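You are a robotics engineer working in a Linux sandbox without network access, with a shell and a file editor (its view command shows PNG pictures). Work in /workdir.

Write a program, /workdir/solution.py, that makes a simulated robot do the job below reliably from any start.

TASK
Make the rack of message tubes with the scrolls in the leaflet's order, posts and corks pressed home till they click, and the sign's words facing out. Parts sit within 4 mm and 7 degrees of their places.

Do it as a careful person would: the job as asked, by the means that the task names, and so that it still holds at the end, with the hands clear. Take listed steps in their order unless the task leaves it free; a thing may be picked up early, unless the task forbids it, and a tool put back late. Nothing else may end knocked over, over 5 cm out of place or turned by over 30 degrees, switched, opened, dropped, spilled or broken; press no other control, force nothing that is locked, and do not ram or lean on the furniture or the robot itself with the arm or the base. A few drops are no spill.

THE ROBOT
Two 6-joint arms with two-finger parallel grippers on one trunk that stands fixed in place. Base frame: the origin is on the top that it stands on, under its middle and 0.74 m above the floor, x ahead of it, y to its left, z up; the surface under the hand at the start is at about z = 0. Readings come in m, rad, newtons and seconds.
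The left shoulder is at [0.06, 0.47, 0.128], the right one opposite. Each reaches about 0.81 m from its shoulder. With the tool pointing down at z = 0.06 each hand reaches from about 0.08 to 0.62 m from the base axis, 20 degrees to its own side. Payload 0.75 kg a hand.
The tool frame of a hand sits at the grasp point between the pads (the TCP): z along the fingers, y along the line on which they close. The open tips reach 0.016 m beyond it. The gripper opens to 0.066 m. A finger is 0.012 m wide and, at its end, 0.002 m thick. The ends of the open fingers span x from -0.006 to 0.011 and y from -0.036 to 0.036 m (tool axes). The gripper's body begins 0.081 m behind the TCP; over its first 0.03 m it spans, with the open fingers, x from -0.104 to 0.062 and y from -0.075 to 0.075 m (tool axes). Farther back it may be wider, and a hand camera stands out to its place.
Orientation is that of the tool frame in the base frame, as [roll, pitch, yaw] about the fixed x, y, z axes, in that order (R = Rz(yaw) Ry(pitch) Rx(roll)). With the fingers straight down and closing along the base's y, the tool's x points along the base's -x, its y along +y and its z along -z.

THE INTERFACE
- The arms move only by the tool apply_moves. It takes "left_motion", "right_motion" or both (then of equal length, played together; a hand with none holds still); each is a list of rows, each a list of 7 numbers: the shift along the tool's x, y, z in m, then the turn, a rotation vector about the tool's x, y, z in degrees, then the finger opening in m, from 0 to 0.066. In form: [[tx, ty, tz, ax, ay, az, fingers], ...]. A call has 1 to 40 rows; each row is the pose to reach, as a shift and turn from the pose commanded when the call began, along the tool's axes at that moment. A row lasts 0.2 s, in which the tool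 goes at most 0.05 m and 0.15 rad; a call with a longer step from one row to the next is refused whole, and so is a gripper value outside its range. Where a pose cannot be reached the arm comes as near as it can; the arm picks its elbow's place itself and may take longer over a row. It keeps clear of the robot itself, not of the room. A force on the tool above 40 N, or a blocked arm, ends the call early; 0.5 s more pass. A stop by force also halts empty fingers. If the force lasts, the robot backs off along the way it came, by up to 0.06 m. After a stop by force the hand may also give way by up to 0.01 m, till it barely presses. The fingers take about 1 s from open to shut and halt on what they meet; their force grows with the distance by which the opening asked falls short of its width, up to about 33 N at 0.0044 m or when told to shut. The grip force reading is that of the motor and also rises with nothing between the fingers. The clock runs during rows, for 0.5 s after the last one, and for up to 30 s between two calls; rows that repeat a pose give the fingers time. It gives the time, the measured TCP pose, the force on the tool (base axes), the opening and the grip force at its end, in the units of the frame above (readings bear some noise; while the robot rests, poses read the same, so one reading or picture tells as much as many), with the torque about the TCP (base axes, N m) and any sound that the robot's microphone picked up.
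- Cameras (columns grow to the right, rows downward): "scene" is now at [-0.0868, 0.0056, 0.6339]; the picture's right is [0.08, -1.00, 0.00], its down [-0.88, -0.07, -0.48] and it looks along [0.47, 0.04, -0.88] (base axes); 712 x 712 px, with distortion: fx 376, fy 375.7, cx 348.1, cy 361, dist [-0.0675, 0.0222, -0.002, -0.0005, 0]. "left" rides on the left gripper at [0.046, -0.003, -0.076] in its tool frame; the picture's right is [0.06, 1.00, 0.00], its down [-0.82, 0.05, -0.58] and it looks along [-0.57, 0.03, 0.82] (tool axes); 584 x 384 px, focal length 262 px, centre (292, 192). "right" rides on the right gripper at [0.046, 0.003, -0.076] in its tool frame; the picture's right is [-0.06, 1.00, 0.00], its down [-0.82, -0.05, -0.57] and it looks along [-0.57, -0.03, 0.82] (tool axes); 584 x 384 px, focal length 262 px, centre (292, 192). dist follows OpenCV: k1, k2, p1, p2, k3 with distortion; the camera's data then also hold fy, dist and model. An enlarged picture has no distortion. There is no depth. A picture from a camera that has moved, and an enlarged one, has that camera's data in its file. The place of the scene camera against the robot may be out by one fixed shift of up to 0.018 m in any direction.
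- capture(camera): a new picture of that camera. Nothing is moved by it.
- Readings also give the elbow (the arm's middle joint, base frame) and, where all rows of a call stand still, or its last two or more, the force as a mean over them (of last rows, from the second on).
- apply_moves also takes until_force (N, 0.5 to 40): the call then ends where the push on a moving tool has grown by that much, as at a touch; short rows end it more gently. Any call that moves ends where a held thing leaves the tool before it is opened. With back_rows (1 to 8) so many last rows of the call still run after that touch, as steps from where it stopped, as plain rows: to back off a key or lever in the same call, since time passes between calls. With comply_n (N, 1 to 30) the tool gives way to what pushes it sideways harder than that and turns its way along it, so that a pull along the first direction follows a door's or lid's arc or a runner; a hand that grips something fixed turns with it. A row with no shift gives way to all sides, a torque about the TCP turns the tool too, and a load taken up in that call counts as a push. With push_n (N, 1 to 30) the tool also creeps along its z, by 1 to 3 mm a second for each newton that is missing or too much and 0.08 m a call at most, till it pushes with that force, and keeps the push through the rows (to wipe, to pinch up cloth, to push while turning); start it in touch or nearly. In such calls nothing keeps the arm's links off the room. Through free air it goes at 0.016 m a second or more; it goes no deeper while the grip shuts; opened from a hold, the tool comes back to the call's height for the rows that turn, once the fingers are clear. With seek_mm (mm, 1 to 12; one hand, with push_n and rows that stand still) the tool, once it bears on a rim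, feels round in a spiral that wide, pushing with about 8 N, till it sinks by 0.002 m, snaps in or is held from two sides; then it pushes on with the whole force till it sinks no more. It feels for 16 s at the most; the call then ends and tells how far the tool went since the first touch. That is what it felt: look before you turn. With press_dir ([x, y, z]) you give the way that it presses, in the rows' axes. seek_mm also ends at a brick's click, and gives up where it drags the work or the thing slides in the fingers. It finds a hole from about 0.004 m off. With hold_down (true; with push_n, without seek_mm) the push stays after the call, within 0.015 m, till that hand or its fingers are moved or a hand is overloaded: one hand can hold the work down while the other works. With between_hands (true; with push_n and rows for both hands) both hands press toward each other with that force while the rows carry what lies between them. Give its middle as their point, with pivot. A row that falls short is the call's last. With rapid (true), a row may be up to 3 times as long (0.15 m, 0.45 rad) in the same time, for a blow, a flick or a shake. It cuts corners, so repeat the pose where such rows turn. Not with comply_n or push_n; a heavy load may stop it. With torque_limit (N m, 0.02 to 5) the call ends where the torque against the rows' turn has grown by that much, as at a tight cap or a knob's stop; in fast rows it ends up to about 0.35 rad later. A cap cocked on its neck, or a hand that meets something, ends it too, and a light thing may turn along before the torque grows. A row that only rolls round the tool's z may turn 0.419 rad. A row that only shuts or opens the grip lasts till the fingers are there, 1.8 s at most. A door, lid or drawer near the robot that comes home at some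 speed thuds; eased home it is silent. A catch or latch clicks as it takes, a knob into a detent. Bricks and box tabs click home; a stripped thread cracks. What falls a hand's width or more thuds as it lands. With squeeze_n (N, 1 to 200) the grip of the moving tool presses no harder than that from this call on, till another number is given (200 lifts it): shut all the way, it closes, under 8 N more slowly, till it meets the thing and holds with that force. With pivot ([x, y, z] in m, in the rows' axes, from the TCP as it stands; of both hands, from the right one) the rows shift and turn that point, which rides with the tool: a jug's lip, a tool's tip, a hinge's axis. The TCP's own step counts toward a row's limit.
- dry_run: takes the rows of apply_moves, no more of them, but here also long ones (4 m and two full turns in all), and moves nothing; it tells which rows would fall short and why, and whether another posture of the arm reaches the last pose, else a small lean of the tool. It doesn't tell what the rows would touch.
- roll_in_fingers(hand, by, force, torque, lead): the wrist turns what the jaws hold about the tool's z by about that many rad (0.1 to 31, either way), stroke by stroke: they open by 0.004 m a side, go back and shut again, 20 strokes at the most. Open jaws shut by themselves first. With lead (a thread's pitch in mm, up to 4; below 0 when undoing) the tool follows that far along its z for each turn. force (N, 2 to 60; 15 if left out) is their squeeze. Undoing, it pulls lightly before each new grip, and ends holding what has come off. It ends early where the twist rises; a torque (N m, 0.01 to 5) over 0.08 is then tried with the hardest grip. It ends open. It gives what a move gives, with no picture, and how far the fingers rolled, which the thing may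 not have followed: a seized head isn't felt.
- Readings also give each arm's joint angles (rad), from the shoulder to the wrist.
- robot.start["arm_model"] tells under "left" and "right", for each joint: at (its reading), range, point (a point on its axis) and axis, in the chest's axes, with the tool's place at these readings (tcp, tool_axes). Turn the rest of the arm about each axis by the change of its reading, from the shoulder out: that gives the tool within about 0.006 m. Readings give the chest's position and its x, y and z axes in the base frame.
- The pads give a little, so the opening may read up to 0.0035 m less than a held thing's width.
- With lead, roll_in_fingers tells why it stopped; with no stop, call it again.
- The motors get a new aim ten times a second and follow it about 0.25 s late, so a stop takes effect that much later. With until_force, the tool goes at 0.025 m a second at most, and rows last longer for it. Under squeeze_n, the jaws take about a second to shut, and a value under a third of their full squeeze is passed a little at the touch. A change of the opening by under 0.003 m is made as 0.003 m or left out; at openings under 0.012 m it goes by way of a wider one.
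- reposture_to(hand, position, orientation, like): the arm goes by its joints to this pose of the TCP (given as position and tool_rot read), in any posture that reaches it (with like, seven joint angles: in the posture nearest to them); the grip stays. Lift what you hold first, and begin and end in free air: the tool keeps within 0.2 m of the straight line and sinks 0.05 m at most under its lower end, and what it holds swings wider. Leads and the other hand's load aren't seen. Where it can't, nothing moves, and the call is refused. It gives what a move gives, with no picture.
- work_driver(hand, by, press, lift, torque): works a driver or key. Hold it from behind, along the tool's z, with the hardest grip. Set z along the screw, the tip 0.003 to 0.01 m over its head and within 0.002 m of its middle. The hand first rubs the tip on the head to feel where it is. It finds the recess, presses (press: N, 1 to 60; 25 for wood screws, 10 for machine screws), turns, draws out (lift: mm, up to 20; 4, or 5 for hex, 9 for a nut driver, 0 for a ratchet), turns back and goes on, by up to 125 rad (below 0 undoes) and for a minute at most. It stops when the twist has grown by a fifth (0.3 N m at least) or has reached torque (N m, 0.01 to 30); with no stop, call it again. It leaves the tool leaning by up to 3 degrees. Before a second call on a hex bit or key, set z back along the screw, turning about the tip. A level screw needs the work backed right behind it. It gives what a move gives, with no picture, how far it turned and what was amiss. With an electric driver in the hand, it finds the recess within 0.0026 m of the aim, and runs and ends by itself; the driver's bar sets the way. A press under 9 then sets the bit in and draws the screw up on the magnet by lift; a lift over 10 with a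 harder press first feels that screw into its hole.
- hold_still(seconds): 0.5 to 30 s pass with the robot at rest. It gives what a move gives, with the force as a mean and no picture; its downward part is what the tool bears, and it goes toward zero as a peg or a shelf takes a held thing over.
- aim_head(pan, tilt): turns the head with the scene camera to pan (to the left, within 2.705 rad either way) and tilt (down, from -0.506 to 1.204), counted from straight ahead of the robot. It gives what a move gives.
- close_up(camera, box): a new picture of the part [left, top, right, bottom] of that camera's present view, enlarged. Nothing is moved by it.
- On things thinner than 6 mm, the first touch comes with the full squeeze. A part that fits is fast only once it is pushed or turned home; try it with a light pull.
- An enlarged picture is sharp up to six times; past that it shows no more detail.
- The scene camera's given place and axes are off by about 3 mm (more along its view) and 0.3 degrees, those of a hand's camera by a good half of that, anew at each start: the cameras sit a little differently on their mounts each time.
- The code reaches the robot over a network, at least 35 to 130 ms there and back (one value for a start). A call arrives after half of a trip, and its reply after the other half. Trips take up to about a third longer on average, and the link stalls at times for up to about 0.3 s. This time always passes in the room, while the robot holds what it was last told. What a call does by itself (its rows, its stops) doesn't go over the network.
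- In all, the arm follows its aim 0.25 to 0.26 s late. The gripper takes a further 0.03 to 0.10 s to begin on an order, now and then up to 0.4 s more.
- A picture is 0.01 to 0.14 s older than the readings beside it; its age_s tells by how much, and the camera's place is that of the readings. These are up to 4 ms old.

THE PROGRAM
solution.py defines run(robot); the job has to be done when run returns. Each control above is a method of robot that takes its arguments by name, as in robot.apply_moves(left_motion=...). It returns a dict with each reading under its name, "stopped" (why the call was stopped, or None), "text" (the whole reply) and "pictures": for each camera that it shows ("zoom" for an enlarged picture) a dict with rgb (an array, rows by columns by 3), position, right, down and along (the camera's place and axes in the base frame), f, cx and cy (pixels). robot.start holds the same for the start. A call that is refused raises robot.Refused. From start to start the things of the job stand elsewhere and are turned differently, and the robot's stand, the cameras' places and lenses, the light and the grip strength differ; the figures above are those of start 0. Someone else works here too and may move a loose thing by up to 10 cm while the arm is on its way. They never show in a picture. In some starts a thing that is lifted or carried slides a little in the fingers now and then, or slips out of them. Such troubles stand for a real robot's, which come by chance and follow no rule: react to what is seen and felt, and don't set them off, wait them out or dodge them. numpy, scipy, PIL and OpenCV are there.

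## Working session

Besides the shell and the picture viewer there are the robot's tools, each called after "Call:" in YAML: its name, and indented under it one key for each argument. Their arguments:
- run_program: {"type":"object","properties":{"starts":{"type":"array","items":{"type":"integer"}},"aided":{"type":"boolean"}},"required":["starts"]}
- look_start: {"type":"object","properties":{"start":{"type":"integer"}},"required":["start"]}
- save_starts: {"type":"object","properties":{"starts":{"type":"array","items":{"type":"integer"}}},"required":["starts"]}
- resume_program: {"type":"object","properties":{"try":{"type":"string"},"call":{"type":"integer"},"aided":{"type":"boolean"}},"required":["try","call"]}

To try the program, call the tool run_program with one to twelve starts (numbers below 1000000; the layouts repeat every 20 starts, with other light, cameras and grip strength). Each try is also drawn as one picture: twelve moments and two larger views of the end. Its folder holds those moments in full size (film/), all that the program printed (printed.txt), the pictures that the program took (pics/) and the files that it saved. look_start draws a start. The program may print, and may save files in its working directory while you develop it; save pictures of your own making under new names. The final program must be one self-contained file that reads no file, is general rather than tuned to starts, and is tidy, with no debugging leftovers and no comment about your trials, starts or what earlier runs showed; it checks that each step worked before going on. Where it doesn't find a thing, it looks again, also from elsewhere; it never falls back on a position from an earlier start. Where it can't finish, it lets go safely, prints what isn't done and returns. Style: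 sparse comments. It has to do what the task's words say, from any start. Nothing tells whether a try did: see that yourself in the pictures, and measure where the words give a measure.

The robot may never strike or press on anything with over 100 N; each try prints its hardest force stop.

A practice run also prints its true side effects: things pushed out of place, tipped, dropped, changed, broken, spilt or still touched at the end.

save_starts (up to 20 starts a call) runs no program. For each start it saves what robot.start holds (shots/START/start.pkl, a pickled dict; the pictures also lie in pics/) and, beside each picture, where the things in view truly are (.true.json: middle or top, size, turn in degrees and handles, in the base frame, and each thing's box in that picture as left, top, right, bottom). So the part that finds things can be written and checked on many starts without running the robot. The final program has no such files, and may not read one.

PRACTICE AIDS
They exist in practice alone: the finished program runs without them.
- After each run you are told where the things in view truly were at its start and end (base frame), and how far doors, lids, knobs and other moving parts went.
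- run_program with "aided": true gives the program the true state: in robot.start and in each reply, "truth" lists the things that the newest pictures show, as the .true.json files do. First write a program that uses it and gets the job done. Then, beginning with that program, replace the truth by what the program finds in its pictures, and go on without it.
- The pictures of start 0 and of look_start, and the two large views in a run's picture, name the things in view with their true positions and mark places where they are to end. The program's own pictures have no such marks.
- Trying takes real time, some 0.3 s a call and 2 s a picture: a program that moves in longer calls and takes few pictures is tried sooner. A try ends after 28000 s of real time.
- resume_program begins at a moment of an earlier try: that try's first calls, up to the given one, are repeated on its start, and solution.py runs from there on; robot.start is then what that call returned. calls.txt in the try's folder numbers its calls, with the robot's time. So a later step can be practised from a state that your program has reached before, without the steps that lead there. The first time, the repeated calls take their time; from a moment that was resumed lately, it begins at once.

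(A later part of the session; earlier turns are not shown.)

Call:
resume_program:
  try: "083_start402"
  call: 275
  aided: true

```text
start 402: the program ran to its end; ended at 536 s after 93 calls; force stops 0; side effects: none; picture: runs/086_start402/film.png
truly, at the start (base frame, m): rack top plate middle [0.27, 0.015, 0.021], turned -90.0 degrees; message tube middle [0.393, 0.255, 0.053], turned 24.0 degrees; pink message scroll middle [0.437, -0.292, 0.046], turned -90.0 degrees; message tube middle [0.493, 0.249, 0.053], turned 39.0 degrees; yellow message scroll middle [0.437, -0.151, 0.046], turned -90.0 degrees; message tube middle [0.378, 0.465, 0.012], turned -1.0 degrees; green message scroll middle [0.437, -0.339, 0.046], turned -90.0 degrees; message tube middle [0.497, 0.142, 0.053], turned -62.0 degrees; blue message scroll middle [0.437, -0.198, 0.046], turned -90.0 degrees; message tube middle [0.483, -0.015, 0.053], turned -2.0 degrees; purple message scroll middle [0.437, -0.245, 0.046], turned -90.0 degrees; rack sign middle [0.27, -0.225, 0.025], turned -90.0 degrees; rack post middle [0.217, -0.036, 0.019], turned -6.0 degrees; rack post middle [0.192, 0.015, 0.014], turned -150.0 degrees; cork stopper middle [0.51, 0.402, 0.021], turned 40.0 degrees; cork stopper middle [0.386, 0.334, 0.021], turned 17.0 degrees
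truly, at the end (base frame, m): rack top plate middle [0.387, 0.014, 0.069], turned -90.0 degrees; message tube middle [0.387, 0.013, 0.063], turned -7.0 degrees; pink message scroll middle [0.388, 0.094, 0.057], turned 60.0 degrees; message tube middle [0.388, -0.028, 0.063], turned -1.0 degrees; yellow message scroll middle [0.437, -0.151, 0.046], turned -90.0 degrees; message tube middle [0.387, 0.094, 0.063], turned -174.0 degrees; green message scroll middle [0.437, -0.339, 0.046], turned -90.0 degrees; message tube middle [0.388, 0.054, 0.063], turned -82.0 degrees; blue message scroll middle [0.437, -0.198, 0.046], turned -90.0 degrees; message tube middle [0.388, -0.067, 0.063], turned -3.0 degrees; purple message scroll middle [0.437, -0.245, 0.046], turned -90.0 degrees; rack sign middle [0.27, -0.225, 0.025], turned -90.0 degrees; rack post middle [0.388, 0.124, 0.051], turned -98.0 degrees; rack post middle [0.387, -0.096, 0.051], turned 135.0 degrees; cork stopper middle [0.51, 0.402, 0.021], turned 40.0 degrees; cork stopper middle [0.386, 0.334, 0.021], turned 17.0 degrees
setback: the tube is not where it was
not done enough
```

```bash
cd /workdir; grep -vE "fit (tube r12|tube r6|cork|sign|scroll block|tube block)" runs/086_start402/notes.txt | cut -c1-160 | head -60
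```

```text
[0] STEP 9 tube 0.08
[0] PLAN tube cost 3.61 left from [ 15.  451.8  21.7] up 0.3 pitch -55 goal cpu 1.2
[4]   fit tube r7 [ -2.4  -9.5  -3.1 -80.8   5.3 -29.2] 0.305 
[4]   fit tube r7 [ -2.7  -4.3  -3.  -78.8   8.7 -41.7] 0.282 
[4] ENDS tube up 0.2 0.302 0.204 
[4] SETBACK the tube is not where it was
[4] RECOVER
[42]   fit base r5 [ 0.  -0.   0.1  2.6 -2.5  1.9] 0.839 
[42]   fit tube r4 [-1.6 -2.7  6.9 -3.  -1.2 16.3] 0.353 
[42]   fit tube r4 [ -0.9  -3.3   4.2 -67.1   0.7 -11. ] 0.396 
[42] ENDS tube up 0.0 0 0.372 FLIPPED
[42] SURVEY c[ 32 159  20]:1.37 c[  97 -114   20]:1.34 c[ 21 319  20]:1.34 c[144 387  20]:1.23 c[  -5 -443   11]:1.18 t[ 14 452  11]:0.81
[42] PLAN tube cost 5.16 left from [ 14.5 451.7  11.5] up 0.0 pitch -55 goal cpu 1.3
[47]   fit tube r7 [-2.3 -1.2 -0.1 -9.   0.1 -5.1] 0.479 unlocated
[47]   fit tube r7 [ -2.3   0.4   0.1 -12.1   0.1  -5.1] 0.446 unlocated
[47] ENDS tube up -0.0 0.372 0.318 
[50]   sink 1 [ 0.3 -0.9 -0.1 -4.7  0.9  3.9] push -0.8 snap
[51]   grip 0 24.6
[56]   fit tube r4 [-0.8 -1.4  0.9 -0.1  6.7 -0. ] 0.611 
[56] ENDS tube up 1.0 0.318 0.171 
[56]   fit base r5 [-0.2  0.1  0.2  0.2 -2.2 -2.4] 0.751 
[56] ENTER tube left tilt 55
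[57]   peck [ 0.6 -0.9  0.7 -0.9  0.7 -2.3] push -2.0
[58]   peck [ 0.8 -0.5  1.2 -5.4  0.8  1.1] push -0.5
[59]   peck [ 1.4 -1.   0.2 -5.3  0.8  1.2] push -2.4
[60]   sink 1 [ 0.5 -0.2  0.4 -3.   4.9  2. ] push -1.8 snap
[60] ENTERED 1
[61] ENTER tube left tilt 55
[62]   peck [ 0.4  0.3  0.2 -3.3 -3.3  3.2] push 1.9
[63]   sink 1 [-0.3  0.3 -0.7 -1.8  3.4  2.1] push -0.0 snap
[63] ENTERED 1
[64]   sink 1 [-0.1 -0.4  5.9 -2.5  3.7  3.6] push 4.2 snap
[64] LETGO tube [-0.6 -0.4  0.2]
[66]   grip 35 34.7
[69]   fit base r5 [-0.1 -0.1  0.2 -0.9 -2.2 -0.5] 0.736 
[69]   fit tube r8 [-0.3  0.5  0.   1.5  2.7  0. ] 0.659 
[69] INSPECT tube 1 0.00164
[69] STEP 10 scroll 0.08
[69] PLAN scroll cost 2.17 right from [  72. -307.   46.] up 1.0 pitch 42 goal cpu 0.2
[73]   fit scroll r7 [ 0.3 -0.2 -0.4 19.   0.8  0.1] 0.82 
[76]   sink 1 [-0.5 -0.7  0.1 -2.9 -2.9 -0. ] push 2.1 snap
[77]   grip 0 12
[82]   fit scroll r4 [-0.  -0.3  0.5  6.3  0.7  0. ] 0.841 
[82]   fit scroll r12 [-0.1 -0.2  0.2  6.9 -2.8  0. ] 0.85 
[82]   fit scroll r12 [-0.  -0.1 -3.8  0.5 -0.3  0. ] 0.599 
[82]   fit scroll r12 [ -0.1  -0.1  -1.7  12.6 -10.6  -0. ] 0.591 
[82]   fit scroll r12 [  -2.7   -4.6   -0.5 -165.6   95.9    0. ] 0.85 
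[82]   fit scroll r12 [ -1.   -1.4  -6.  -26.   14.2  -0.1] 0.441 
[82]   fit scroll r12 [  -3.4   -6.    -2.7 -120.8   64.4   -1. ] 0.511 
[82]   fit scroll r12 [   2.4    4.3   -0.2  179.2 -101.6    0. ] 0.848 
[82]   fit scroll r12 [  1.4   2.5 -10.2 167.1 -95.6   0.2] 0.674 
[82]   fit scroll r12 [  3.7   6.5  -3.1 168.5 -97.5   0.4] 0.574 
[82]   fit scroll r12 [ -2.5  -4.1  -0.4 -35.5  31.3   4.1] 0.417 
[82]   fit scroll r12 [ -0.4  -0.9  -3.2 -28.7  10.9  -2.1] 0.388 
[82]   fit scroll r12 [ -3.2  -5.   -4.5 -88.8  59.3   3.1] 0.363 
[82]   fit scroll r12 [  2.1   3.6  -3.4  82.5 -48.6   0.6] 0.458 
[82]   fit scroll r12 [  1.8   3.5  -4.2 184.2 -90.3  -5.3] 0.502 
[82]   fit scroll r12 [  2.9   4.9  -3.8  75.2 -46.9   1.4] 0.382 
[82]   fit scroll r12 [  -2.1   -3.    -5.2 -192.4  119.2    8.3] 0.33 
[82]   fit scroll r12 [  -1.3   -2.1   -2.2 -207.5  122.1    3.1] 0.34 
```

```bash
cd /workdir; ls; ls src dev; cat build.py; cat dev/oldtail.py; cat dev/devtail.py
```

```text
build.py
dev
mont.py
pics
runs
shots
solution.py
src
src_bak_019
src_bak_021
src_bak_024
src_bak_027
src_bak_048
src_bak_056
src_bak_059
src_bak_067
src_bak_071
src_bak_081
src_old
start0
tab.py
v
dev:
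__pycache__
a1.py
a2.py
a3.py
a4.py
a5.py
a6.py
a7.py
a8.py
a9.py
b1.py
b2.py
b3.py
b4.py
b5.py
c1.py
c2.py
c3.py
c4.py
cache.py
col.py
core.py
corkcases.pkl
devtail.py
drawtail.py
droptail.py
ed.py
ends.py
f1.py
fin.py
fliptail.py
force.old
hand.py
handposes.pkl
holdtab0.pkl
holdtab1.pkl
holdtab_cork.pkl
holdtab_post.pkl
holdtab_scroll.pkl
holdtab_tube.pkl
idle.py
io_.py
j1.py
j2.py
k402.pkl
kin.py
last.py
leantail.py
lib.py
logwrap.py
looks
looks.pkl
lookset.py
looptail.py
looptail2.py
looptail3.py
m1.py
mosaics.pkl
mouth.pkl
msg.py
oldtail.py
p1.py
p2.py
p3.py
p4.py
p5.py
p6.py
p7.py
p8.py
p9.py
pics.py
pitch.py
pk.py
pushtail.py
q1.py
q2.py
q3.py
q4.py
q5.py
raw.py
rd.py
resume.old
resume.txt
rt.py
rt2.py
see.py
sg.py
sg2.py
signtail.py
site1.pkl
slide.py
sol024.py
sol027.py
sol035.py
sol037.py
sol041.py
sol042.py
sol043.py
sol044.py
sol057.py
sol059.py
sol071.py
sol082.py
sol_keep.py
st.py
summ.py
t1.py
t10.py
t11.py
t12.py
t2.py
t3.py
t4.py
t5.py
t5b.py
t6.py
t7.py
t8.py
t9.py
tr.py
trunk.py
tubes
tubeset.log
tubeset.py
u1.py
u10.py
u11.py
u2.py
u3.py
u4.py
u5.py
u6.py
u7.py
u8.py
u9.py
w1.py
w10.py
w11.py
w12.py
w13.py
w14.py
w15.py
w2.py
w3.py
w4.py
w5.py
w6.py
w7.py
w8.py
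w9.py
x1.py
x2.py
x3.py
x4.py
x5.py
x6.py
y1.py
y2.py
y3.py
y4.py
y5.py
y6.py
z1.py
z2.py
z3.py
z4.py

src:
a_geometry.py
b_things.py
c_view.py
d_find.py
e_arm.py
f_plan.py
g_site.py
h_hands.py
i_job.py
import sys,glob
tail=sys.argv[1:] 
files=sorted(glob.glob('/workdir/src/[a-y]_*.py'))+tail
open('/workdir/solution.py','w').write(''.join(open(f).read() for f in files).rstrip()+'\n')
_src=open('/workdir/src_bak_081/h_hands.py').read(); _new=see_hold,see_thing
exec(_src[_src.index('def see_hold'):_src.index('def pick')])
@hook(G,'inspect')
def _(old,*a):
    G['see_hold'],G['see_thing']=_new; return old(*a)
@hook(G,'persist')
def _(old,*a):
    if STEP[0]>10: raise Trouble('enough')
    return old(*a)


import sys,os,time,pickle,traceback,functools; sys.path.insert(0,'/workdir/dev')
import logwrap
np.set_printoptions(precision=1,suppress=True,linewidth=200)
QUIET=[]; IMG={}; ROBOT=None; LOG=[]; SITE=None
def calls(): return len(ROBOT.log)-1 if isinstance(ROBOT,logwrap.Rec) else ROBOT.i
def note(*a):
    t='[%d] '%calls()+' '.join('%.3g'%x if isinstance(x,(float,np.floating)) else str(x) for x in a)
    if isinstance(ROBOT,logwrap.Rec): open('notes.txt','a').write(t+'\n')
    else: LOG.append(t)
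def picture(view,things,col=(255,0,0)):
    img=IMG.get(id(view.rgb),(0,None))[1]
    for t in things: img=logwrap.draw(view,placed(t.pose,visible_edges(view,t,SITE.things if SITE and t.bearer not in SITE.arms else [])[0]),col,img=img)
    if len(IMG)>6: IMG.pop(next(iter(IMG)))
    IMG[id(view.rgb)]=view.rgb,img; d='' if isinstance(ROBOT,logwrap.Rec) else '/workdir/v/'
    cv2.imwrite(d+'o%04d%s.jpg'%(calls(),'s'*(view.rgb.shape[1]!=584)),(view.rgb if img is None else img)[:,:,::-1],[1,92])
def wrap(robot):
    global ROBOT
    ROBOT=robot if isinstance(robot,logwrap.Replay) else logwrap.Rec(robot); return ROBOT
def hook(owner,name):
    def deco(f):
        old=owner[name] if isinstance(owner,dict) else getattr(owner,name)
        new=lambda *a,**k: f(old,*a,**k)
        if isinstance(owner,dict): owner[name]=new
        else: setattr(owner,name,new)
    return deco
G=globals()
@hook(G,'refit')
def _(old,thing,views,others,prior,reach):
    c=frame([0,0,thing.length/2]); b=thing.pose@c; r=old(thing,views,others,prior,reach)
    note('  fit',thing.kind,'r%d'%(reach*1e3),offset(thing.pose@c,b)*1e3,r,'' if getattr(views[0],'located',1) else 'unlocated')
    for v in views:
        if reach<.01 and not QUIET: picture(v,[thing],(255,255,0) if thing.bearer in SITE.arms else (255,0,0))
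    return r
@hook(Arm,'peck')
def _(old,s,goal,*a):
    old(s,goal,*a); note('  peck',-s.error(goal,s.held.seat[:3,3] if s.held else np.zeros(3))*1e3,'push %.1f'%s.push)
@hook(G,'enter')
def _(old,arm,*a,**k):
    note('ENTER',arm.held.kind,arm.side,'tilt',tilt(arm.pose)); r=old(arm,*a,**k); note('ENTERED',int(r)); return r
@hook(G,'let_go')
def _(old,site,arm,b,pose):
    note('LETGO',arm.held.kind,(arm.held.at()-pose[:3,3])*1e3); old(site,arm,b,pose)
@hook(Arm,'sink')
def _(old,s,goal,about,*a):
    n=calls(); r=old(s,goal,about,*a); note('  sink',calls()-n,-s.error(goal,about)*1e3,'push %.1f'%s.push,s.robot.heard); return r
@hook(Arm,'bear')
def _(old,s,f,about,*a):
    old(s,f,about,*a); note('   bear',f,-s.error(a[0],about)*1e3,'F',ROBOT.log[-1][2][s.side+'_ft_force'] if isinstance(ROBOT,logwrap.Rec) else '',s.robot.heard)
@hook(Arm,'grip')
def _(old,s,*a,**k):
    old(s,*a,**k); note('  grip',a[0]*1e3,s.width*1e3)
def tilt(T): return round(np.arccos(-T[2,2])/DEG)
@hook(G,'plan')
def _(old,site,things,goal,*a,**k):
    t=time.process_time(); r=old(site,things,goal,*a,**k)
    if r[1]: note('PLAN',r[1].kind,'cost',r[0],r[2].side,'from',r[1].middle*1e3,'up %.1f'%r[1].pose[2,2],'pitch',round(np.arctan2(-r[3][0,2],-r[3][2,2])/DEG),'goal' if r[4] is goal else (r[4][:3,3]*1e3,round(r[4][2,2])),'cpu %.1f'%(time.process_time()-t))
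    else: note('PLAN none',things[0].kind)
    return r
@hook(Site,'survey')
def _(old,s,*a):
    QUIET.append(1)
    try: r=old(s,*a)
    finally: QUIET.pop()
    note('SURVEY',' '.join('%s%s:%.2f'%(t.kind[0],(t.middle*1e3).round().astype(int),t.score) for t in s.things if t.kind in ROUND and not t.bearer and hasattr(t,'score'))); picture(s.scene,s.things); return r
@hook(Site,'in_order')
def _(old,s,h):
    r=old(s,h); note('ORDER',[[tuple(x) for x in h].index(x) for x in r],np.array(r).ravel()*100); return r
@hook(G,'withdraw')
def _(old,s):
    note('RECOVER'); return old(s)
@hook(G,'sign_faces')
def _(old,*a):
    r=old(*a); note('  faces',r*1e3); return r
@hook(G,'inspect')
def _(old,s,part,y):
    r=old(s,part,y); note('INSPECT',part.kind,int(r[0]),r[1]*1e3); return r
@hook(G,'refit_ends')
def _(old,t,*a):
    z=t.pose[:3,2].copy(); s=t.surety; r=old(t,*a)
    if t.surety!=s: note('ENDS',t.kind,'up %.1f'%t.pose[2,2],s,t.surety,'FLIPPED'*int(z@t.pose[:3,2]<0))
    return r
@hook(Site,'__init__')
def _(old,s,*a):
    global SITE; SITE=s; old(s,*a)
@hook(Setback,'__init__')
def _(old,s,*a):
    old(s,*a); note('SETBACK',*a)
def dump(site,k):
    L=site.robot; keep=L.robot,L.start,getattr(site,'scene',None); L.robot=L.start=site.scene=None
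    try: open('state%02d_%d.pkl'%(k,calls()),'wb').write(logwrap.dumps(site,G))
    finally:
        L.robot,L.start,site.scene=keep
STEP=[0]
@hook(G,'persist')
def _(old,site,action,*a):
    if isinstance(ROBOT,logwrap.Rec): dump(site,STEP[0]); ROBOT.save()
    note('STEP',STEP[0],*a[:2]); STEP[0]+=1
    return old(site,action,*a)
@hook(G,'run')
def _(old,robot):
    global SITE
    robot=wrap(robot)
    try:
        if os.path.exists('/workdir/dev/force.py') and robot.start.get('t',9)>1:
            exec(open('/workdir/dev/force.py').read(),G,dict(robot=robot))
        elif os.path.exists('/workdir/dev/resume.txt') and robot.start.get('t',9)>1:
            f=[l for l in open('/workdir/dev/resume.txt').read().split() if 't' not in robot.start or abs(pickle.load(open(os.path.dirname(l)+'/log.pkl','rb'))[int(l[:-4].split('_')[-1])][2].get('t',robot.start['t'])-robot.start['t'])<.2][0]
            site=SITE=logwrap.loads(open(f,'rb').read(),G); site.robot.robot=robot; STEP[0]=int(os.path.basename(f)[5:7])
            for step in list(steps(site))[STEP[0]:]: persist(site,*step)
            retire(site)
        else: old(robot)
    except Trouble as e: print('not done',e)
    except logwrap.Done: raise
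    except Exception as e: note(traceback.format_exc()); print('CRASH',repr(e)[:200])
    finally: robot.save()
```

```bash
cd /workdir; cat src/i_job.py
```

```text
# ---------------------------------------------------------------- the steps

SCROLL_DEPTH, SIGN_HALF, SIGN_LEAN, SIGN_SKEW = 0.042, SOLIDS['sign'][0][0][1], 9 * DEG, 5 * DEG
# At this lean the far side of the fingers is upright, and clear of the plate.
CLEAR_LEAN = 22 * DEG
SIGN_SHOWS = SOLIDS['sign'][0][2] - SLOT_DEPTH + 0.0005
# How much it matters that the hand is upright.
CARE = {'post': 5, 'plate': 3, 'tube': 2, 'scroll': 1, 'cork': 5, 'sign': 3}
# A part that is off by more than this is gripped anew.
AMISS = {'post': 0.007, 'plate': 0.004, 'tube': 0.004, 'scroll': 0.004, 'cork': 0.007, 'sign': 0.003}


def leaning(pose, angle, height=0.0):
    """The pose tipped toward the robot, about its point at that height."""
    return pose @ frame(UP * height, turn(1, -angle)) @ frame(-UP * height)


def cornered(place, side, depth=0.0, slide=0.004, skew=SIGN_SKEW):
    """The leaning sign, skewed so that its corner on one side is at that depth, and that far from the slot's end."""
    corner = frame([0, side * SIGN_HALF, 0])
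    skewed = frame([0, -side * slide, 0], turn(0, -side * skew))
    return leaning(lifted(place, SLOT_DEPTH - depth), SIGN_LEAN) @ corner @ skewed @ inv(corner)


def approach(site, kind, y):
    """The last pose in which such a part is held."""
    if kind == 'scroll':
        return lifted(site.place('tube', y), 0.085 - SCROLL_DEPTH)
    if kind == 'sign':
        return cornered(site.place('sign'), -1)
    return site.place(kind, y)


def see_rack(site, views):
    base = site.base
    base.pose = levelled(base.pose, MAT_TOP)
    if (refit(base, views, site.things, weights([0.003, 0.003, 0.0004], [0.002, 0.002, 0.015]), 0.005) < 0.45
            and refit(base, views, site.things, weights([0.01, 0.01, 0.0004], [0.002, 0.002, 0.06]), 0.016) < 0.37):
        raise Setback('the base is not where it was')


def see_tube(site, views, y):
    """The pose of the mouth of the tube in that pocket; tubes lean a little."""
    tube = site.mounted('tube', y)
    tube.pose = site.place('tube', y)
    pivot = tube.pose @ frame([0, 0, 0.027])
    refit(tube, views, site.things, prior_about(tube, pivot, [0.0008, 0.0008, 0.0006], [0.025, 0.025, 0.01]), 0.004)
    return tube.pose @ frame([0, 0, tube.length])


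def offer(site, arm, pose, gap):
    """Holds the part over its place, and measures both it and the rack."""
    views = bring(site, arm, pose, gap, CARE[arm.held.kind], [site.base])
    see_rack(site, views)
    return views


def spiral(spread, looks, pecks):
    """For each look, the shifts at which to feel for an opening."""
    k = np.arange(looks * pecks)
    return (spread * np.sqrt(k) * [np.cos(2.4 * k), np.sin(2.4 * k)]).T.reshape(looks, pecks, 2)


def enter(arm, mouth, depth, shifts, run_up=True):
    """Pecks about the pose at which the held thing meets its opening, till it goes in by that depth."""
    foot = arm.held.seat
    mouth = alike(arm.held.kind, mouth, arm.held.pose)
    bias = np.zeros(6)
    # Pecks that stop short of the opening show where the joints come to rest.
    for gain in (0.7, 0.4) if run_up else ():
        arm.peck(lifted(nudged(mouth, -bias), 0.004) @ inv(foot), run_up)
        bias += gain * offset(arm.held.pose, mouth) * [1, 1, 0, 0, 0, 1]
    for shift in np.pad(shifts, ((0, 0), (0, 4))):
        arm.peck(lifted(nudged(mouth, shift - bias), -0.003) @ inv(foot), run_up)
        short = arm.sink(lifted(mouth, -depth) @ inv(foot), foot[:3, 3], 3.0)
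        if short < 0.0015:
            return True
        if short > depth + 0.005:
            break
        bias += 0.25 * (offset(arm.held.pose, mouth) - shift) * [1, 1, 0, 0, 0, 1]
    return False


def press(arm, about, track, forces, floor=0.0):
    """Pushes down ever harder, till the part clicks or the point that pushes has slipped under the floor."""
    for force in forces:
        if arm.robot.clicked or (arm.pose @ np.r_[about, 1])[2] < floor:
            break
        try:
            arm.bear(force, about, track)
        except Setback:
            if arm.lost:
                raise


def poise(site, thing, pokes):
    """Brings a hand to just above the best of these poses of the thing in the tool frame; gives arm, tool and pose."""
    cost, tools = site.space(thing).rate(site.arms, thing, thing.pose, pokes, 8)
    if not np.isfinite(cost).any():
        raise Setback('no room to push the %s' % thing.kind)
    a, h = np.unravel_index(cost.argmin(), cost.shape)
    arm, tool = site.arms[a], tools[a, h]
    arm.opening = OPENING[thing.kind]
    come_over(site, arm, tool)
    arm.line(lifted(tool, 0.02))
    return arm, tool, pokes[h]


def tamp(site, thing, y):
    """Presses on the part's top with shut fingers."""
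    arm, tool, poke = poise(site, thing, pokes_for(thing.kind))
    tip = carry(poke, thing.length * UP[None])[0]
    before = thing.at(z=thing.length)
    see_thing(site, arm, thing)
    tool = frame(thing.at(z=thing.length) - before) @ tool
    arm.grip(0.001)
    arm.peck(lifted(tool, 0.001))
    arm.sink(lifted(tool, -0.010), tip, 2.0)
    if abs(arm.error(tool, tip)[2]) < 0.008:
        press(arm, tip, arm.pose, (8, 13, 16, 19, 22, 26), site.place(thing.kind, y)[2, 3] + thing.length - 0.005)
    arm.relax()
    rise(site, arm)
    arm.grip(OPENING[thing.kind])


def snap_in(site, arm, mouth, shifts, forces):
    """Sets a post or cork on its opening and presses on it; false where it didn't find the opening."""
    site.robot.heard = ''
    try:
        if enter(arm, mouth, 0.006, shifts):
            foot, entered = arm.held.seat[:3, 3], arm.pose
            press(arm, foot, holding(arm, mouth), forces)
            # The wrist yields sideways under the push; left so, it would drag the base along.
            arm.line(lifted(entered, -arm.error(entered, foot)[2]))
        elif not site.robot.clicked:
            return False
    except Setback:
        if not site.robot.clicked:
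            raise
    let_go(site, arm, site.base, mouth @ frame([0, 0, -0.007]))
    return True


def mount_post(site, arm, y):
    for shifts in spiral(0.0004, 7, 2):
        offer(site, arm, site.place('post', y), 0.028)
        if snap_in(site, arm, lifted(site.place('post', y), 0.010), shifts, (4, 9, 14, 17)):
            return
    raise Setback("the post didn't go over its stud")


def mount_plate(site, arm, y):
    for shifts in spiral(0.0003, 5, 5):
        offer(site, arm, site.place('plate'), 0.022)
        if enter(arm, lifted(site.place('plate'), 0.010), 0.009, shifts):
            return let_go(site, arm, site.base, site.place('plate'))
    raise Setback("the plate didn't go over the pins")


def mount_tube(site, arm, y):
    through = SEAT_HEIGHT['plate'] + 0.006 - TUBE_SEAT
    for shifts in spiral(0.0005, 5, 2):
        offer(site, arm, site.place('tube', y), through + 0.016)
        if enter(arm, lifted(site.place('tube', y), through), 0.006, shifts):
            return seat_tube(site, arm, y)
    raise Setback("the tube didn't go through the plate")


def seat_tube(site, arm, y):
    """Finds the pocket for a tube that is through the plate. It is not drawn back, as it might take the plate along."""
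    arm.line(holding(arm, lifted(site.place('tube', y), POCKET_DEPTH + 0.008)), 0.008)
    for shifts in spiral(0.0008, 4, 2):
        if enter(arm, lifted(site.place('tube', y), POCKET_DEPTH), POCKET_DEPTH - 0.001, shifts, run_up=False):
            break
        arm.relax()
        see_rack(site, see_hold(site, arm, site.base))
    arm.sink(lifted(arm.pose, -0.006), np.zeros(3), 2.0)
    let_go(site, arm, site.base, site.place('tube', y))


def mount_scroll(site, arm, y):
    for shifts in spiral(0.0007, 5, 2):
        mouth = see_tube(site, offer(site, arm, approach(site, 'scroll', y), SCROLL_DEPTH + 0.025), y)
        if enter(arm, mouth, 0.006, shifts):
            deep = holding(arm, mouth @ frame([0, 0, -SCROLL_DEPTH]))
            arm.line(deep, 0.008)
            if abs(arm.error(deep, np.zeros(3))[2]) < 0.006:
                return let_go(site, arm, site.base, site.place('scroll', y))
    site.mounted('tube', y).rest_on(None, site.place('tube', y) @ FLIPS['tube'])
    raise Setback("the scroll didn't go into its tube, which may be upside down")


def mount_cork(site, arm, y):
    for shifts in spiral(0.0004, 5, 3):
        mouth = see_tube(site, offer(site, arm, site.place('cork', y), 0.035), y)
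        if (inv(arm.held.seat) @ [PAD_X, 0, FINGER_TIP, 1])[2] < 0.0065:
            put_back(site, arm)
            raise Setback('the cork sat so deep in the fingers that they would have met the tube')
        if snap_in(site, arm, mouth, shifts, (4, 7)):
            return
    raise Setback("the cork didn't go into its tube")


def mount_sign(site, arm, y):
    """The hand fits beside the plate only if it leans, so the sign goes in aslant, and by one corner first."""
    sign = arm.held

    def cost(side):
        pose = cornered(site.place('sign'), side)
        return site.space(sign).rate([arm], sign, pose, sign.seat[None], CARE['sign'])[0].item()

    # A miss turns the sign in the fingers, so each peck needs a new look.
    for shifts in spiral(0.0003, 12, 1):
        offer(site, arm, cornered(site.place('sign'), min(-1, 1, key=cost)), 0.018)
        side = min(-1, 1, key=cost)
        if enter(arm, cornered(site.place('sign'), side), SLOT_DEPTH, shifts) and seat_sign(site, arm, side):
            return
    raise Setback("the sign didn't go into its slot")


def sign_faces(view, pose):
    """How high the sign's coloured face shows near each of its ends."""
    points = carry(pose, lattice([-0.0025], [-0.036, 0.036], np.arange(-0.01, 0.045, 0.0005)))
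    return view.sample(likeness(view, 'sign'), view.project(points)).reshape(2, -1).sum(1) * 0.0005


def draw_back(site, arm):
    """Draws the rack by its sign to where the base lay before the work nudged it; false if the sign isn't down."""
    sign, goal = arm.held, arm.pose
    for round_ in range(8):
        views = site.watch(site.base)
        see_rack(site, views)
        proud = max(0, sign_faces(views[-1].unmasked(), sign.pose).max() - SIGN_SHOWS)
        way = offset(site.home, site.base.pose) * [1, 1, 0, 0, 0, 0.5]
        if proud > 0.002:
            if arm.sink(lifted(arm.pose, -proud), sign.seat[:3, 3], 4.0) > 0.002:
                break
        elif round_ < 5 and 0.0009 < norm(way * [1, 1, 0, 0, 0, 0.2]) < 0.015:
            goal = lifted(nudged(goal, way), arm.pose[2, 3] - goal[2, 3] - proud)
            arm.line(lifted(goal, -0.0015))
        else:
            return True
    return False


def seat_sign(site, arm, side):
    """Slides the corner up to the slot's end and pushes down, which turns the sign level in an eased grip."""
    sign, place = arm.held, site.place('sign')
    place = place @ frame([(inv(place) @ sign.pose)[0, 3] - (inv(place) @ cornered(place, side, 0, 0))[0, 3], 0, 0])
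    slide = 0.001
    for _ in range(4):
        arm.line(holding(arm, cornered(place, side, 0.0045, slide)), 0.002)
        gap = side * (inv(place) @ (cornered(place, side, 0.0045, 0) - sign.pose))[1, 3]
        if gap < 0.0002:
            break
        slide -= gap + 0.0003
    arm.grip(0, squeeze_n=10)
    level = cornered(place, side, SLOT_DEPTH + SIGN_HALF * SIGN_SKEW + 0.0005, 0)
    short = arm.sink(holding(arm, level), sign.seat[:3, 3], 8.0)
    arm.grip(0, squeeze_n=SQUEEZE['sign'])
    arm.relax()
    seated = arm.pose
    if short > 0.0021 or not draw_back(site, arm):
        return False
    place = levelled(arm.pose @ inv(seated), 0) @ place
    arm.grip(OPENING['sign'])
    slack = arm.opening / 2 - sign.radius
    arm.line(holding(arm, leaning(place @ frame([slack - 0.0005, 0, 0.0025]), CLEAR_LEAN, 0.023)), 0.002)
    arm.line(arm.pose @ frame([0, 0, -0.02]), 0.005)
    let_go(site, arm, site.base, site.place('sign'))
    return True


def right_sign(site, sign, beyond):
    """Pushes the leaning sign upright by its face, with shut fingers."""
    sign.pose = site.place('sign')
    tips = leaning(frame([-0.0145, 0, 0.023]), CLEAR_LEAN)
    fingers = frame([PAD_X, 0, FINGER_TIP], turn(0, np.pi) @ turn(2, np.array([1, -1]) * np.pi / 2))
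    arm, _, poke = poise(site, sign, fingers @ inv(tips))
    see_rack(site, site.watch(site.base))
    arm.grip(0.001)
    for ahead in (0, 0.012 + beyond, 0):
        arm.line(sign.pose @ frame([ahead, 0, 0]) @ inv(poke), 0.003)
    rise(site, arm)
    arm.grip(OPENING['sign'])


MOUNT = {'post': mount_post, 'plate': mount_plate, 'tube': mount_tube, 'scroll': mount_scroll, 'cork': mount_cork,
         'sign': mount_sign}
RESEAT = {'tube': seat_tube, 'sign': mount_sign}


def missed_pocket(site, tube, views, y, upright):
    """Whether the tube is better borne out leaning in the plate's hole, with its foot beside the pocket."""
    hole = site.place('plate', y) @ frame([0, 0, 0.003])
    fits = [(max(upright + 0.1, enough(tube, 0.44)), tube.pose)]
    for azimuth, lean in lattice(np.arange(8) * np.pi / 4, [0.14, 0.28]):
        tube.pose = hole @ frame(R=turn(2, azimuth) @ turn(1, lean)) @ frame([0, 0, -POST_BODY - 0.002])
        prior = prior_about(tube, hole, [0.0007, 0.0007, 0.002], [0.06] * 3)
        fits.append((refit(tube, views, site.things, prior, 0.006), tube.pose))
    tube.pose = max(fits, key=lambda f: f[0])[1]
    return max(f[0] for f in fits) > fits[0][0]


def inspect(site, part, y):
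    """Whether the part is to be seen at its place, and by how much it stands proud or askew there."""
    views = site.watch(part, site.base)
    see_rack(site, views)
    part.pose = place = site.place(part.kind, y)
    if part.kind == 'sign':
        face = sign_faces(views[-1], place)
        part.pose = leaning(place @ frame([0.002, 0, min(np.ptp(face), SLOT_DEPTH) / 2]), SIGN_LEAN)
        # A sign that leans toward the camera looks sunken.
        return face.min() > 0.012, max(2 * np.ptp(face), face.mean() - SIGN_SHOWS - 0.0005, key=abs)
    play = 0.003 if part.kind == 'scroll' else 0.001
    prior = prior_about(part, place, [play, play, 0.005], [0.05, 0.05, 0.01])
    borne_out = refit(part, views, site.things, prior, 0.008)
    if part.kind == 'tube' and missed_pocket(site, part, views, y, borne_out):
        return True, norm(part.at() - place[:3, 3])
    there = borne_out > enough(part, 0.44)
    if part.kind == 'cork' and views[-1].sees(part.at(z=part.length)):
        cap = carry(place, lattice(*[[-0.005, 0, 0.005]] * 2, [part.length + 0.002]))
        there = views[-1].sample(likeness(views[-1], 'wood'), views[-1].project(cap)).mean() > 0.25
    return there, part.at()[2] - place[2, 3]


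def install(site, kind, y, hue=None):
    """Mounts a part, and works on it till it is seen to be seated or heard to click."""
    if kind == 'scroll' and not site.mounted('tube', y):
        install(site, 'tube', y)
    for round_ in range(4):
        if not site.mounted(kind, y):
            MOUNT[kind](site, fetch(site, kind, hue, approach(site, kind, y), CARE[kind]), y)
        part, snaps = site.mounted(kind, y), kind in ('post', 'cork')
        if snaps and site.robot.clicked:
            break
        there, proud = inspect(site, part, y)
        if not there or abs(proud) > AMISS[kind]:
            withdraw(site)
            there, proud = inspect(site, part, y)
        if not there:
            site.forget(part)
            raise Setback('the %s has left its place' % kind)
        if proud > AMISS[kind]:
            part.rest_on(site.base if kind in RESEAT else None, part.pose)
            _, found, arm, hold, _ = plan(site, [part], approach(site, kind, y))
            if found and kind in RESEAT:
                pick(site, arm, part, hold)
                RESEAT[kind](site, arm, y)
        elif kind == 'sign' and proud < -AMISS[kind]:
            right_sign(site, part, 0.0007 * round_)
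        elif not snaps:
            break
        elif round_ < 3:
            tamp(site, part, y)
        elif abs(proud) < 0.0015:
            print('no click was heard, but the %s looks seated' % kind)
            break
    else:
        raise Setback("the %s isn't seated" % kind)
    part.pose = site.place(kind, y)
    if kind in ('post', 'plate'):
        site.base.riders.append(part)


def clear_behind(site):
    """Brings forward the parts that the finished rack would put out of reach."""
    if site.attempt > 3:
        return
    for arm in site.arms:
        if arm.held:
            put_back(site, arm)
    for thing in site.loose('tube') + site.loose('cork'):
        others = site.loose('tube') + site.loose('cork')
        if site.space(*others, ahead=True).rate(site.arms, thing, thing.pose, holds_for(thing.kind))[0].min() > 3:
            move(site, [thing], None)


def withdraw(site):
    """Takes the hands out of the work, with what they still hold."""
    for arm in site.arms:
        if not arm.parked:
            arm.relax(6)
            if arm.lost:
                site.forget(arm.held)
                arm.held = None
            if not arm.held and arm.opening < arm.width:
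                arm.grip(min(WIDE_OPEN, arm.width + 0.008))
            rise(site, arm)
            site.park(arm)
            arm.reset()


def persist(site, action, *arguments):
    """Tries the action till it works, looking at everything anew after each setback."""
    site.mishaps = []
    for site.attempt in range(6):
        try:
            if site.attempt:
                withdraw(site)
                site.survey()
            return action(site, *arguments)
        except SETBACKS as why:
            print('setback:', why)
            site.mishaps += [arm.pose for arm in site.arms if not arm.parked]
    raise Trouble('too many setbacks')


def steps(site):
    yield Site.survey,
    yield from ((install, 'post', y) for y in STUDS)
    yield clear_behind,
    yield install, 'plate', 0.0
    yield from ((install, 'tube', y) for y in POCKETS[::-1])
    yield from ((install, 'scroll', y, hue) for y, hue in zip(POCKETS, site.hues))
    yield from ((install, 'cork', y) for y in POCKETS)
    yield install, 'sign', 0.0


def retire(site):
    """Leaves the hands empty and clear of the work."""
    for _ in range(3):
        try:
            withdraw(site)
            for arm in site.arms:
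                if arm.held:
                    set_aside(site, arm)
                    site.park(arm)
            return
        except SETBACKS as why:
            print('setback:', why)


def run(robot):
    site, to_mount = Site(robot), dict(PARTS)
    try:
        site.orient()
        for action, *arguments in steps(site):
            persist(site, action, *arguments)
            if action is install:
                to_mount[arguments[0]] -= 1
    except (Trouble, *SETBACKS) as why:
        left = ', '.join('%d x %s' % (n, kind) for kind, n in to_mount.items() if n)
        print('not done: %s; still to mount: %s' % (why, left))
    retire(site)
```

```bash
cd /workdir; cat src/h_hands.py; cat dev/leantail.py dev/fliptail.py
```

```text
# ---------------------------------------------------------------- handling

SQUEEZE = {'post': 200, 'tube': 22, 'cork': 200, 'scroll': 10, 'plate': 200, 'sign': 200}


def rise(site, arm):
    """Lifts the hand straight up till it clears the parts."""
    hover = site.space(arm.held).hover(arm.pose, lowest(arm.held) if arm.held else 1.0)
    steps = lifted(arm.pose, np.linspace(0.01, hover[2, 3] - arm.pose[2, 3], 12))
    within = arm.joints_for(steps)[:, 2] > 0.4
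    arm.line(steps[max(within.sum() - 1, 0)])


def come_over(site, arm, tool):
    low = lowest(arm.held, tool @ arm.held.seat) if arm.held else 1.0
    joints = arm.joints_for(site.space(arm.held).hover(tool, low))
    site.travel(arm, joints + lead(joints, -0.5 * SHOULDER))


def tool_for(site, arm, thing, pose, hold, care=1.0):
    cost, tools = site.space(thing).rate([arm], thing, pose, hold[None], care)
    if not np.isfinite(cost).all():
        raise NoRoom('no room for the %s hand with the %s' % (arm.side, thing.kind))
    return tools[0, 0]


def alike(kind, pose, near):
    """Of the poses that look like this one, the one turned most like the near one."""
    R = near[:3, :3].T @ pose[:3, :3]
    spin = np.arctan2(R[0, 1] - R[1, 0], R[0, 0] + R[1, 1])
    return pose @ frame(R=turn(2, spin if kind in ROUND else np.pi * round(spin / np.pi)))


def see_hold(site, arm, *also):
    """Measures how the thing sits in the fingers, as it may have slid; gives the views."""
    thing = arm.held
    views = site.watch(thing, *also)
    open_views = [views[0].unmasked()] + views[1:]
    pads = arm.pose @ frame([PAD_X, 0, GRIP_POINT[thing.kind][1]])
    best = refit(thing, open_views, [], prior_about(thing, pads, [0.001, 0.0015, 0.001], [0.01, 0.015, 0.01]), 0.004)
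    firm = pose = thing.pose
    long, best = thing.kind in LONG, best + 0.06

    def slide(fitting):
        prior = prior_about(thing, pads, [0.005, 0.001, 0.005], [0.015, 0.15, 0.015])
        return fitting(thing, open_views, [], prior, 0.012)

    for pitch, along in lattice([0, -0.2, 0.2, -0.4, 0.4, -0.8, 0.8], [0, 0.012, -0.012] if long else [0]):
        thing.pose = pads @ frame(R=turn(1, pitch)) @ inv(pads) @ firm @ frame(along * UP)
        slid = slide(refit) - (0.06 if long else 0.2) * abs(pitch)
        if slid > best:
            best, pose = slid, thing.pose
        if best > 0.55 and not long:
            break
    thing.pose = pose
    # A tube's ends look alike to the hand's camera.
    telling = thing.kind != 'tube' or views[-1].sees(carry(pose, thing.corners())).mean() > 0.25
    if thing.kind in UNLIKE_ENDS and telling and slide(refit_ends) and thing.pose[:3, 2] @ pose[:3, 2] < 0:
        raise NoRoom('the %s is held the wrong way round' % thing.kind)
    thing.pose = pose
    return views


def see_thing(site, arm, thing):
    """A close look at a thing that is to be gripped; it may turn out to rest in another way."""
    views = site.watch(thing) if thing.kind in ROUND and not thing.bearer else [arm.look(site.things)]
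    if thing.bearer:
        prior = prior_about(thing, thing.pose, [0.002, 0.002, 0.001], [0.06, 0.06, 0.01])
        borne_out = refit(thing, views, site.things, prior, 0.007)
    else:
        borne_out = refit_ends(thing, views if thing.propped else views[:1], site.things, rest_prior(thing), 0.007)
    if len(views) > 1 and (thing.propped or borne_out < enough(thing, 0.6)):
        others = [t for t in site.things + site.stands if t is not thing]
        for rival in find(views, thing.kind, 1, thing.middle[:2] + [[-0.025], [0.025]], others, thing.hue):
            # Glass on the bare table has faint edges, but a clear colour.
            worth = max(rival.edge, rival.score - 0.35)
            if worth > enough(thing, 0.5) and rival.edge > support(thing, views, others) + 0.08:
                axis, thing.pose, borne_out = thing.pose[:3, 2], rival.pose, worth
                if thing.kind == 'tube' and thing.lying:
                    thing.surety = min(thing.surety, 0.1) * axis @ thing.pose[:3, 2]
                    refit_ends(thing, views, others, rest_prior(thing), 0.002)
    if borne_out < enough(thing, 0.5 if thing.doubtful else 0.4):
        if thing.bearer is not site.base:
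            site.forget(thing)
        raise Setback('the %s is not where it was' % thing.kind)
    thing.doubtful = False


def pick(site, arm, thing, hold):
    """Takes hold of the thing, unless a close look calls for another plan."""
    about = np.array([PAD_X, 0, GRIP_POINT[thing.kind][1]])
    tool = tool_for(site, arm, thing, thing.pose, hold)
    top, expected = carry(thing.pose, thing.corners())[:, 2].max(), thing.pose
    arm.opening = OPENING[thing.kind]
    come_over(site, arm, tool)
    arm.line(lifted(tool, top + 0.035 - tool[2, 3]))
    if thing.bearer is not site.base or thing.kind in ROUND:
        see_thing(site, arm, thing)
    if expected[:3, 2] @ thing.pose[:3, 2] < 0.9 or norm(expected[:3, 3] - thing.at()) > 0.015:
        raise NoRoom('the %s lies otherwise than it seemed' % thing.kind)
    tool = tool_for(site, arm, thing, thing.pose, hold)
    ends = carry(inv(thing.pose) @ tool @ hold, np.outer([0, thing.length], UP))
    swing = thing.pose[:3, :2] @ max(ends[:, :2], key=norm)
    arm.opening += 0.02 * norm(swing) / thing.length
    arm.line(lifted(tool, top + 0.024 - tool[2, 3]))
    arm.line(lifted(tool, 0.002), 0.008)
    if arm.sink(tool, about, 8.0) > 0.003:
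        raise Setback('the fingers met something above the %s' % thing.kind)
    arm.grip(0, squeeze_n=SQUEEZE[thing.kind])
    if not -0.0045 < arm.width - 2 * thing.radius < 0.002:
        raise Setback('the fingers missed the %s' % thing.kind)
    arm.held = thing
    thing.rest_on(arm, tool @ hold)
    up_to_pads = frame(UP * carry(inv(hold), about[None])[0])
    grip = thing.seat @ up_to_pads
    pitch = Rotation.from_matrix(grip[:3, :3] @ hold[:3, :3].T).as_rotvec()[1]
    thing.seat = frame(grip[:3, 3] * [1, 0, 1], turn(1, pitch) @ hold[:3, :3]) @ inv(up_to_pads)
    # Gripped askew, the part's far end may have swung under something.
    if norm(swing) > 0.005:
        arm.line(frame(0.003 * UP - swing) @ arm.pose)


def bring(site, arm, pose, gap, care=1.0, also=()):
    """Carries the held thing to the gap above the pose, anew if it has turned in the fingers; gives two views of it."""
    thing = arm.held
    for _ in range(3):
        tool, axis = tool_for(site, arm, thing, pose, thing.seat, care), thing.seat[:3, 2]
        if norm(arm.error(tool, thing.seat[:3, 3]) * [1, 1, 0, 0.05, 0.05, 0.05]) > 0.012:
            if lowest(thing) < site.space(thing).clear - 0.01:
                rise(site, arm)
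            come_over(site, arm, tool)
        elif lowest(thing) < lowest(thing, pose) + gap - 0.008:
            arm.line(lifted(arm.pose, lowest(thing, pose) + gap - lowest(thing)))
        arm.line(lifted(tool, gap))
        views = see_hold(site, arm, *also)
        if thing.seat[:3, 2] @ axis > 0.98:
            return views
    raise Setback('the %s keeps turning in the fingers' % thing.kind)


def holding(arm, pose):
    """The tool pose, near the present one, that has the held thing at the pose."""
    return alike(arm.held.kind, pose, arm.held.pose) @ inv(arm.held.seat)


def let_go(site, arm, bearer, pose):
    thing, arm.held = arm.held, None
    thing.rest_on(bearer, pose)
    arm.relax()
    arm.grip(OPENING[thing.kind])
    rise(site, arm)


def put_down(site, arm, pose):
    thing = arm.held
    bring(site, arm, pose, 0.022)
    tool, about = holding(arm, pose), thing.seat[:3, 3]
    arm.line(lifted(tool, 0.003), 0.008)
    arm.sink(lifted(tool, -0.004), about, 2.0)
    let_go(site, arm, None, frame([*(thing.at()[:2] - pose[:2, 3]), 0]) @ pose)


def move(site, things, goal, care=1.0, regrip=False):
    """Gets one of the things into a hand that can take it to the goal, putting it down on the way where needed.

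    With no goal it is stood at a free spot. Gives the hand, or None where there is no way.
    """
    for _ in range(8):
        _, thing, arm, hold, pose = plan(site, things, goal, care, regrip and things[0].bearer in site.arms)
        if thing is None:
            return None
        try:
            if not arm.held:
                pick(site, arm, thing, hold)
                rise(site, arm)
            things, regrip = [thing], False
            if pose is not goal:
                put_down(site, arm, pose)
            if pose is goal or goal is None and thing.standing:
                return arm
        except NoRoom:
            rise(site, arm)
    return None


def fetch(site, kind, hue, goal, care):
    """Gets such a part into a hand, after taking away its neighbours if they hem it in."""
    for _ in range(4):
        in_the_way = [t for t in site.loose(kind, hue) if norm(t.middle[:2] - goal[:2, 3]) < 0.025]
        things = [arm.held for arm in site.arms if arm.held] or in_the_way or site.loose(kind, hue)
        if not things:
            raise Setback('no %s is to be seen' % kind)
        arm = things[0].kind == kind and move(site, things, goal, care, site.attempt > 1)
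        if arm:
            return arm
        busy = [arm for arm in site.arms if arm.held]
        if busy:
            set_aside(site, busy[0])
        elif not things[0].bearer:
            if kind == 'scroll':
                things[0].pose = things[0].pose @ FLIPS[kind]
            near = [t for t in site.things if t.kind in ROUND and not t.bearer and t is not things[0]]
            near = sorted((norm(t.middle - things[0].middle), i, t) for i, t in enumerate(near))
            any(move(site, [t], None) for distance, _, t in near if distance < 0.1)
    raise Setback("the %s can't be gripped as it is needed" % kind)


def put_back(site, arm):
    if not move(site, [arm.held], None):
        set_aside(site, arm)


def set_aside(site, arm):
    """Puts what the hand holds on a free spot, turned as it is."""
    thing = arm.held
    for spot, _ in site.space(thing).spots(12):
        try:
            return put_down(site, arm, frame(spot - [*thing.middle[:2], lowest(thing)]) @ thing.pose)
        except NoRoom:
            continue
    raise Setback('there is no place to put the %s down' % thing.kind)


import inspect as _i
_src=open('/workdir/src/i_job.py').read(); _src=_src[_src.index('def seat_sign'):_src.index('def right_sign')].replace('slack - 0.0005','-slack - 0.0035').replace('CLEAR_LEAN','SIGN_LEAN')
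exec(_src)
@hook(G,'right_sign')
def _(old,site,sign,b):
    note('RIGHT'); old(site,sign,b)
@hook(Arm,'line')
def _(old,s,goal,*a):
    old(s,goal,*a)
    if a==(0.003,): note('  line',-s.error(goal,np.array([PAD_X,0,FINGER_TIP]))*1e3)
    if a==(0.003,):
        sg=SITE.all('sign')[0]; v=View(SITE.robot('capture',camera=s.side)['pictures'][s.side],s.camera(s.joints,s.errors)); picture(v,[sg,SITE.base])
        img=IMG[id(v.rgb)][1].copy(); k=img.shape[1]/584
        for p in v.project(carry(s.pose,np.vstack([finger_points(s.width,q) for q in (1,-1)]))): cv2.circle(img,tuple(((p+.5)*k).astype(int).tolist()),1,(0,255,0),-1)
        cv2.imwrite('tip%03d.png'%calls(),img[:,:,::-1])
@hook(G,'refit_ends')
def _(old,t,views,others,prior,reach):
    if t.kind!='tube' or STEP[0]>10 or not (t.lying or hasattr(t,'forced')): return old(t,views,others,prior,reach)
    if not hasattr(t,'forced'):
        old(t,views,others,prior,reach); t.forced=1; t.pose=t.pose@FLIPS['tube']; note('FORCED FLIP')
    return refit(t,views,others,prior,reach)
```

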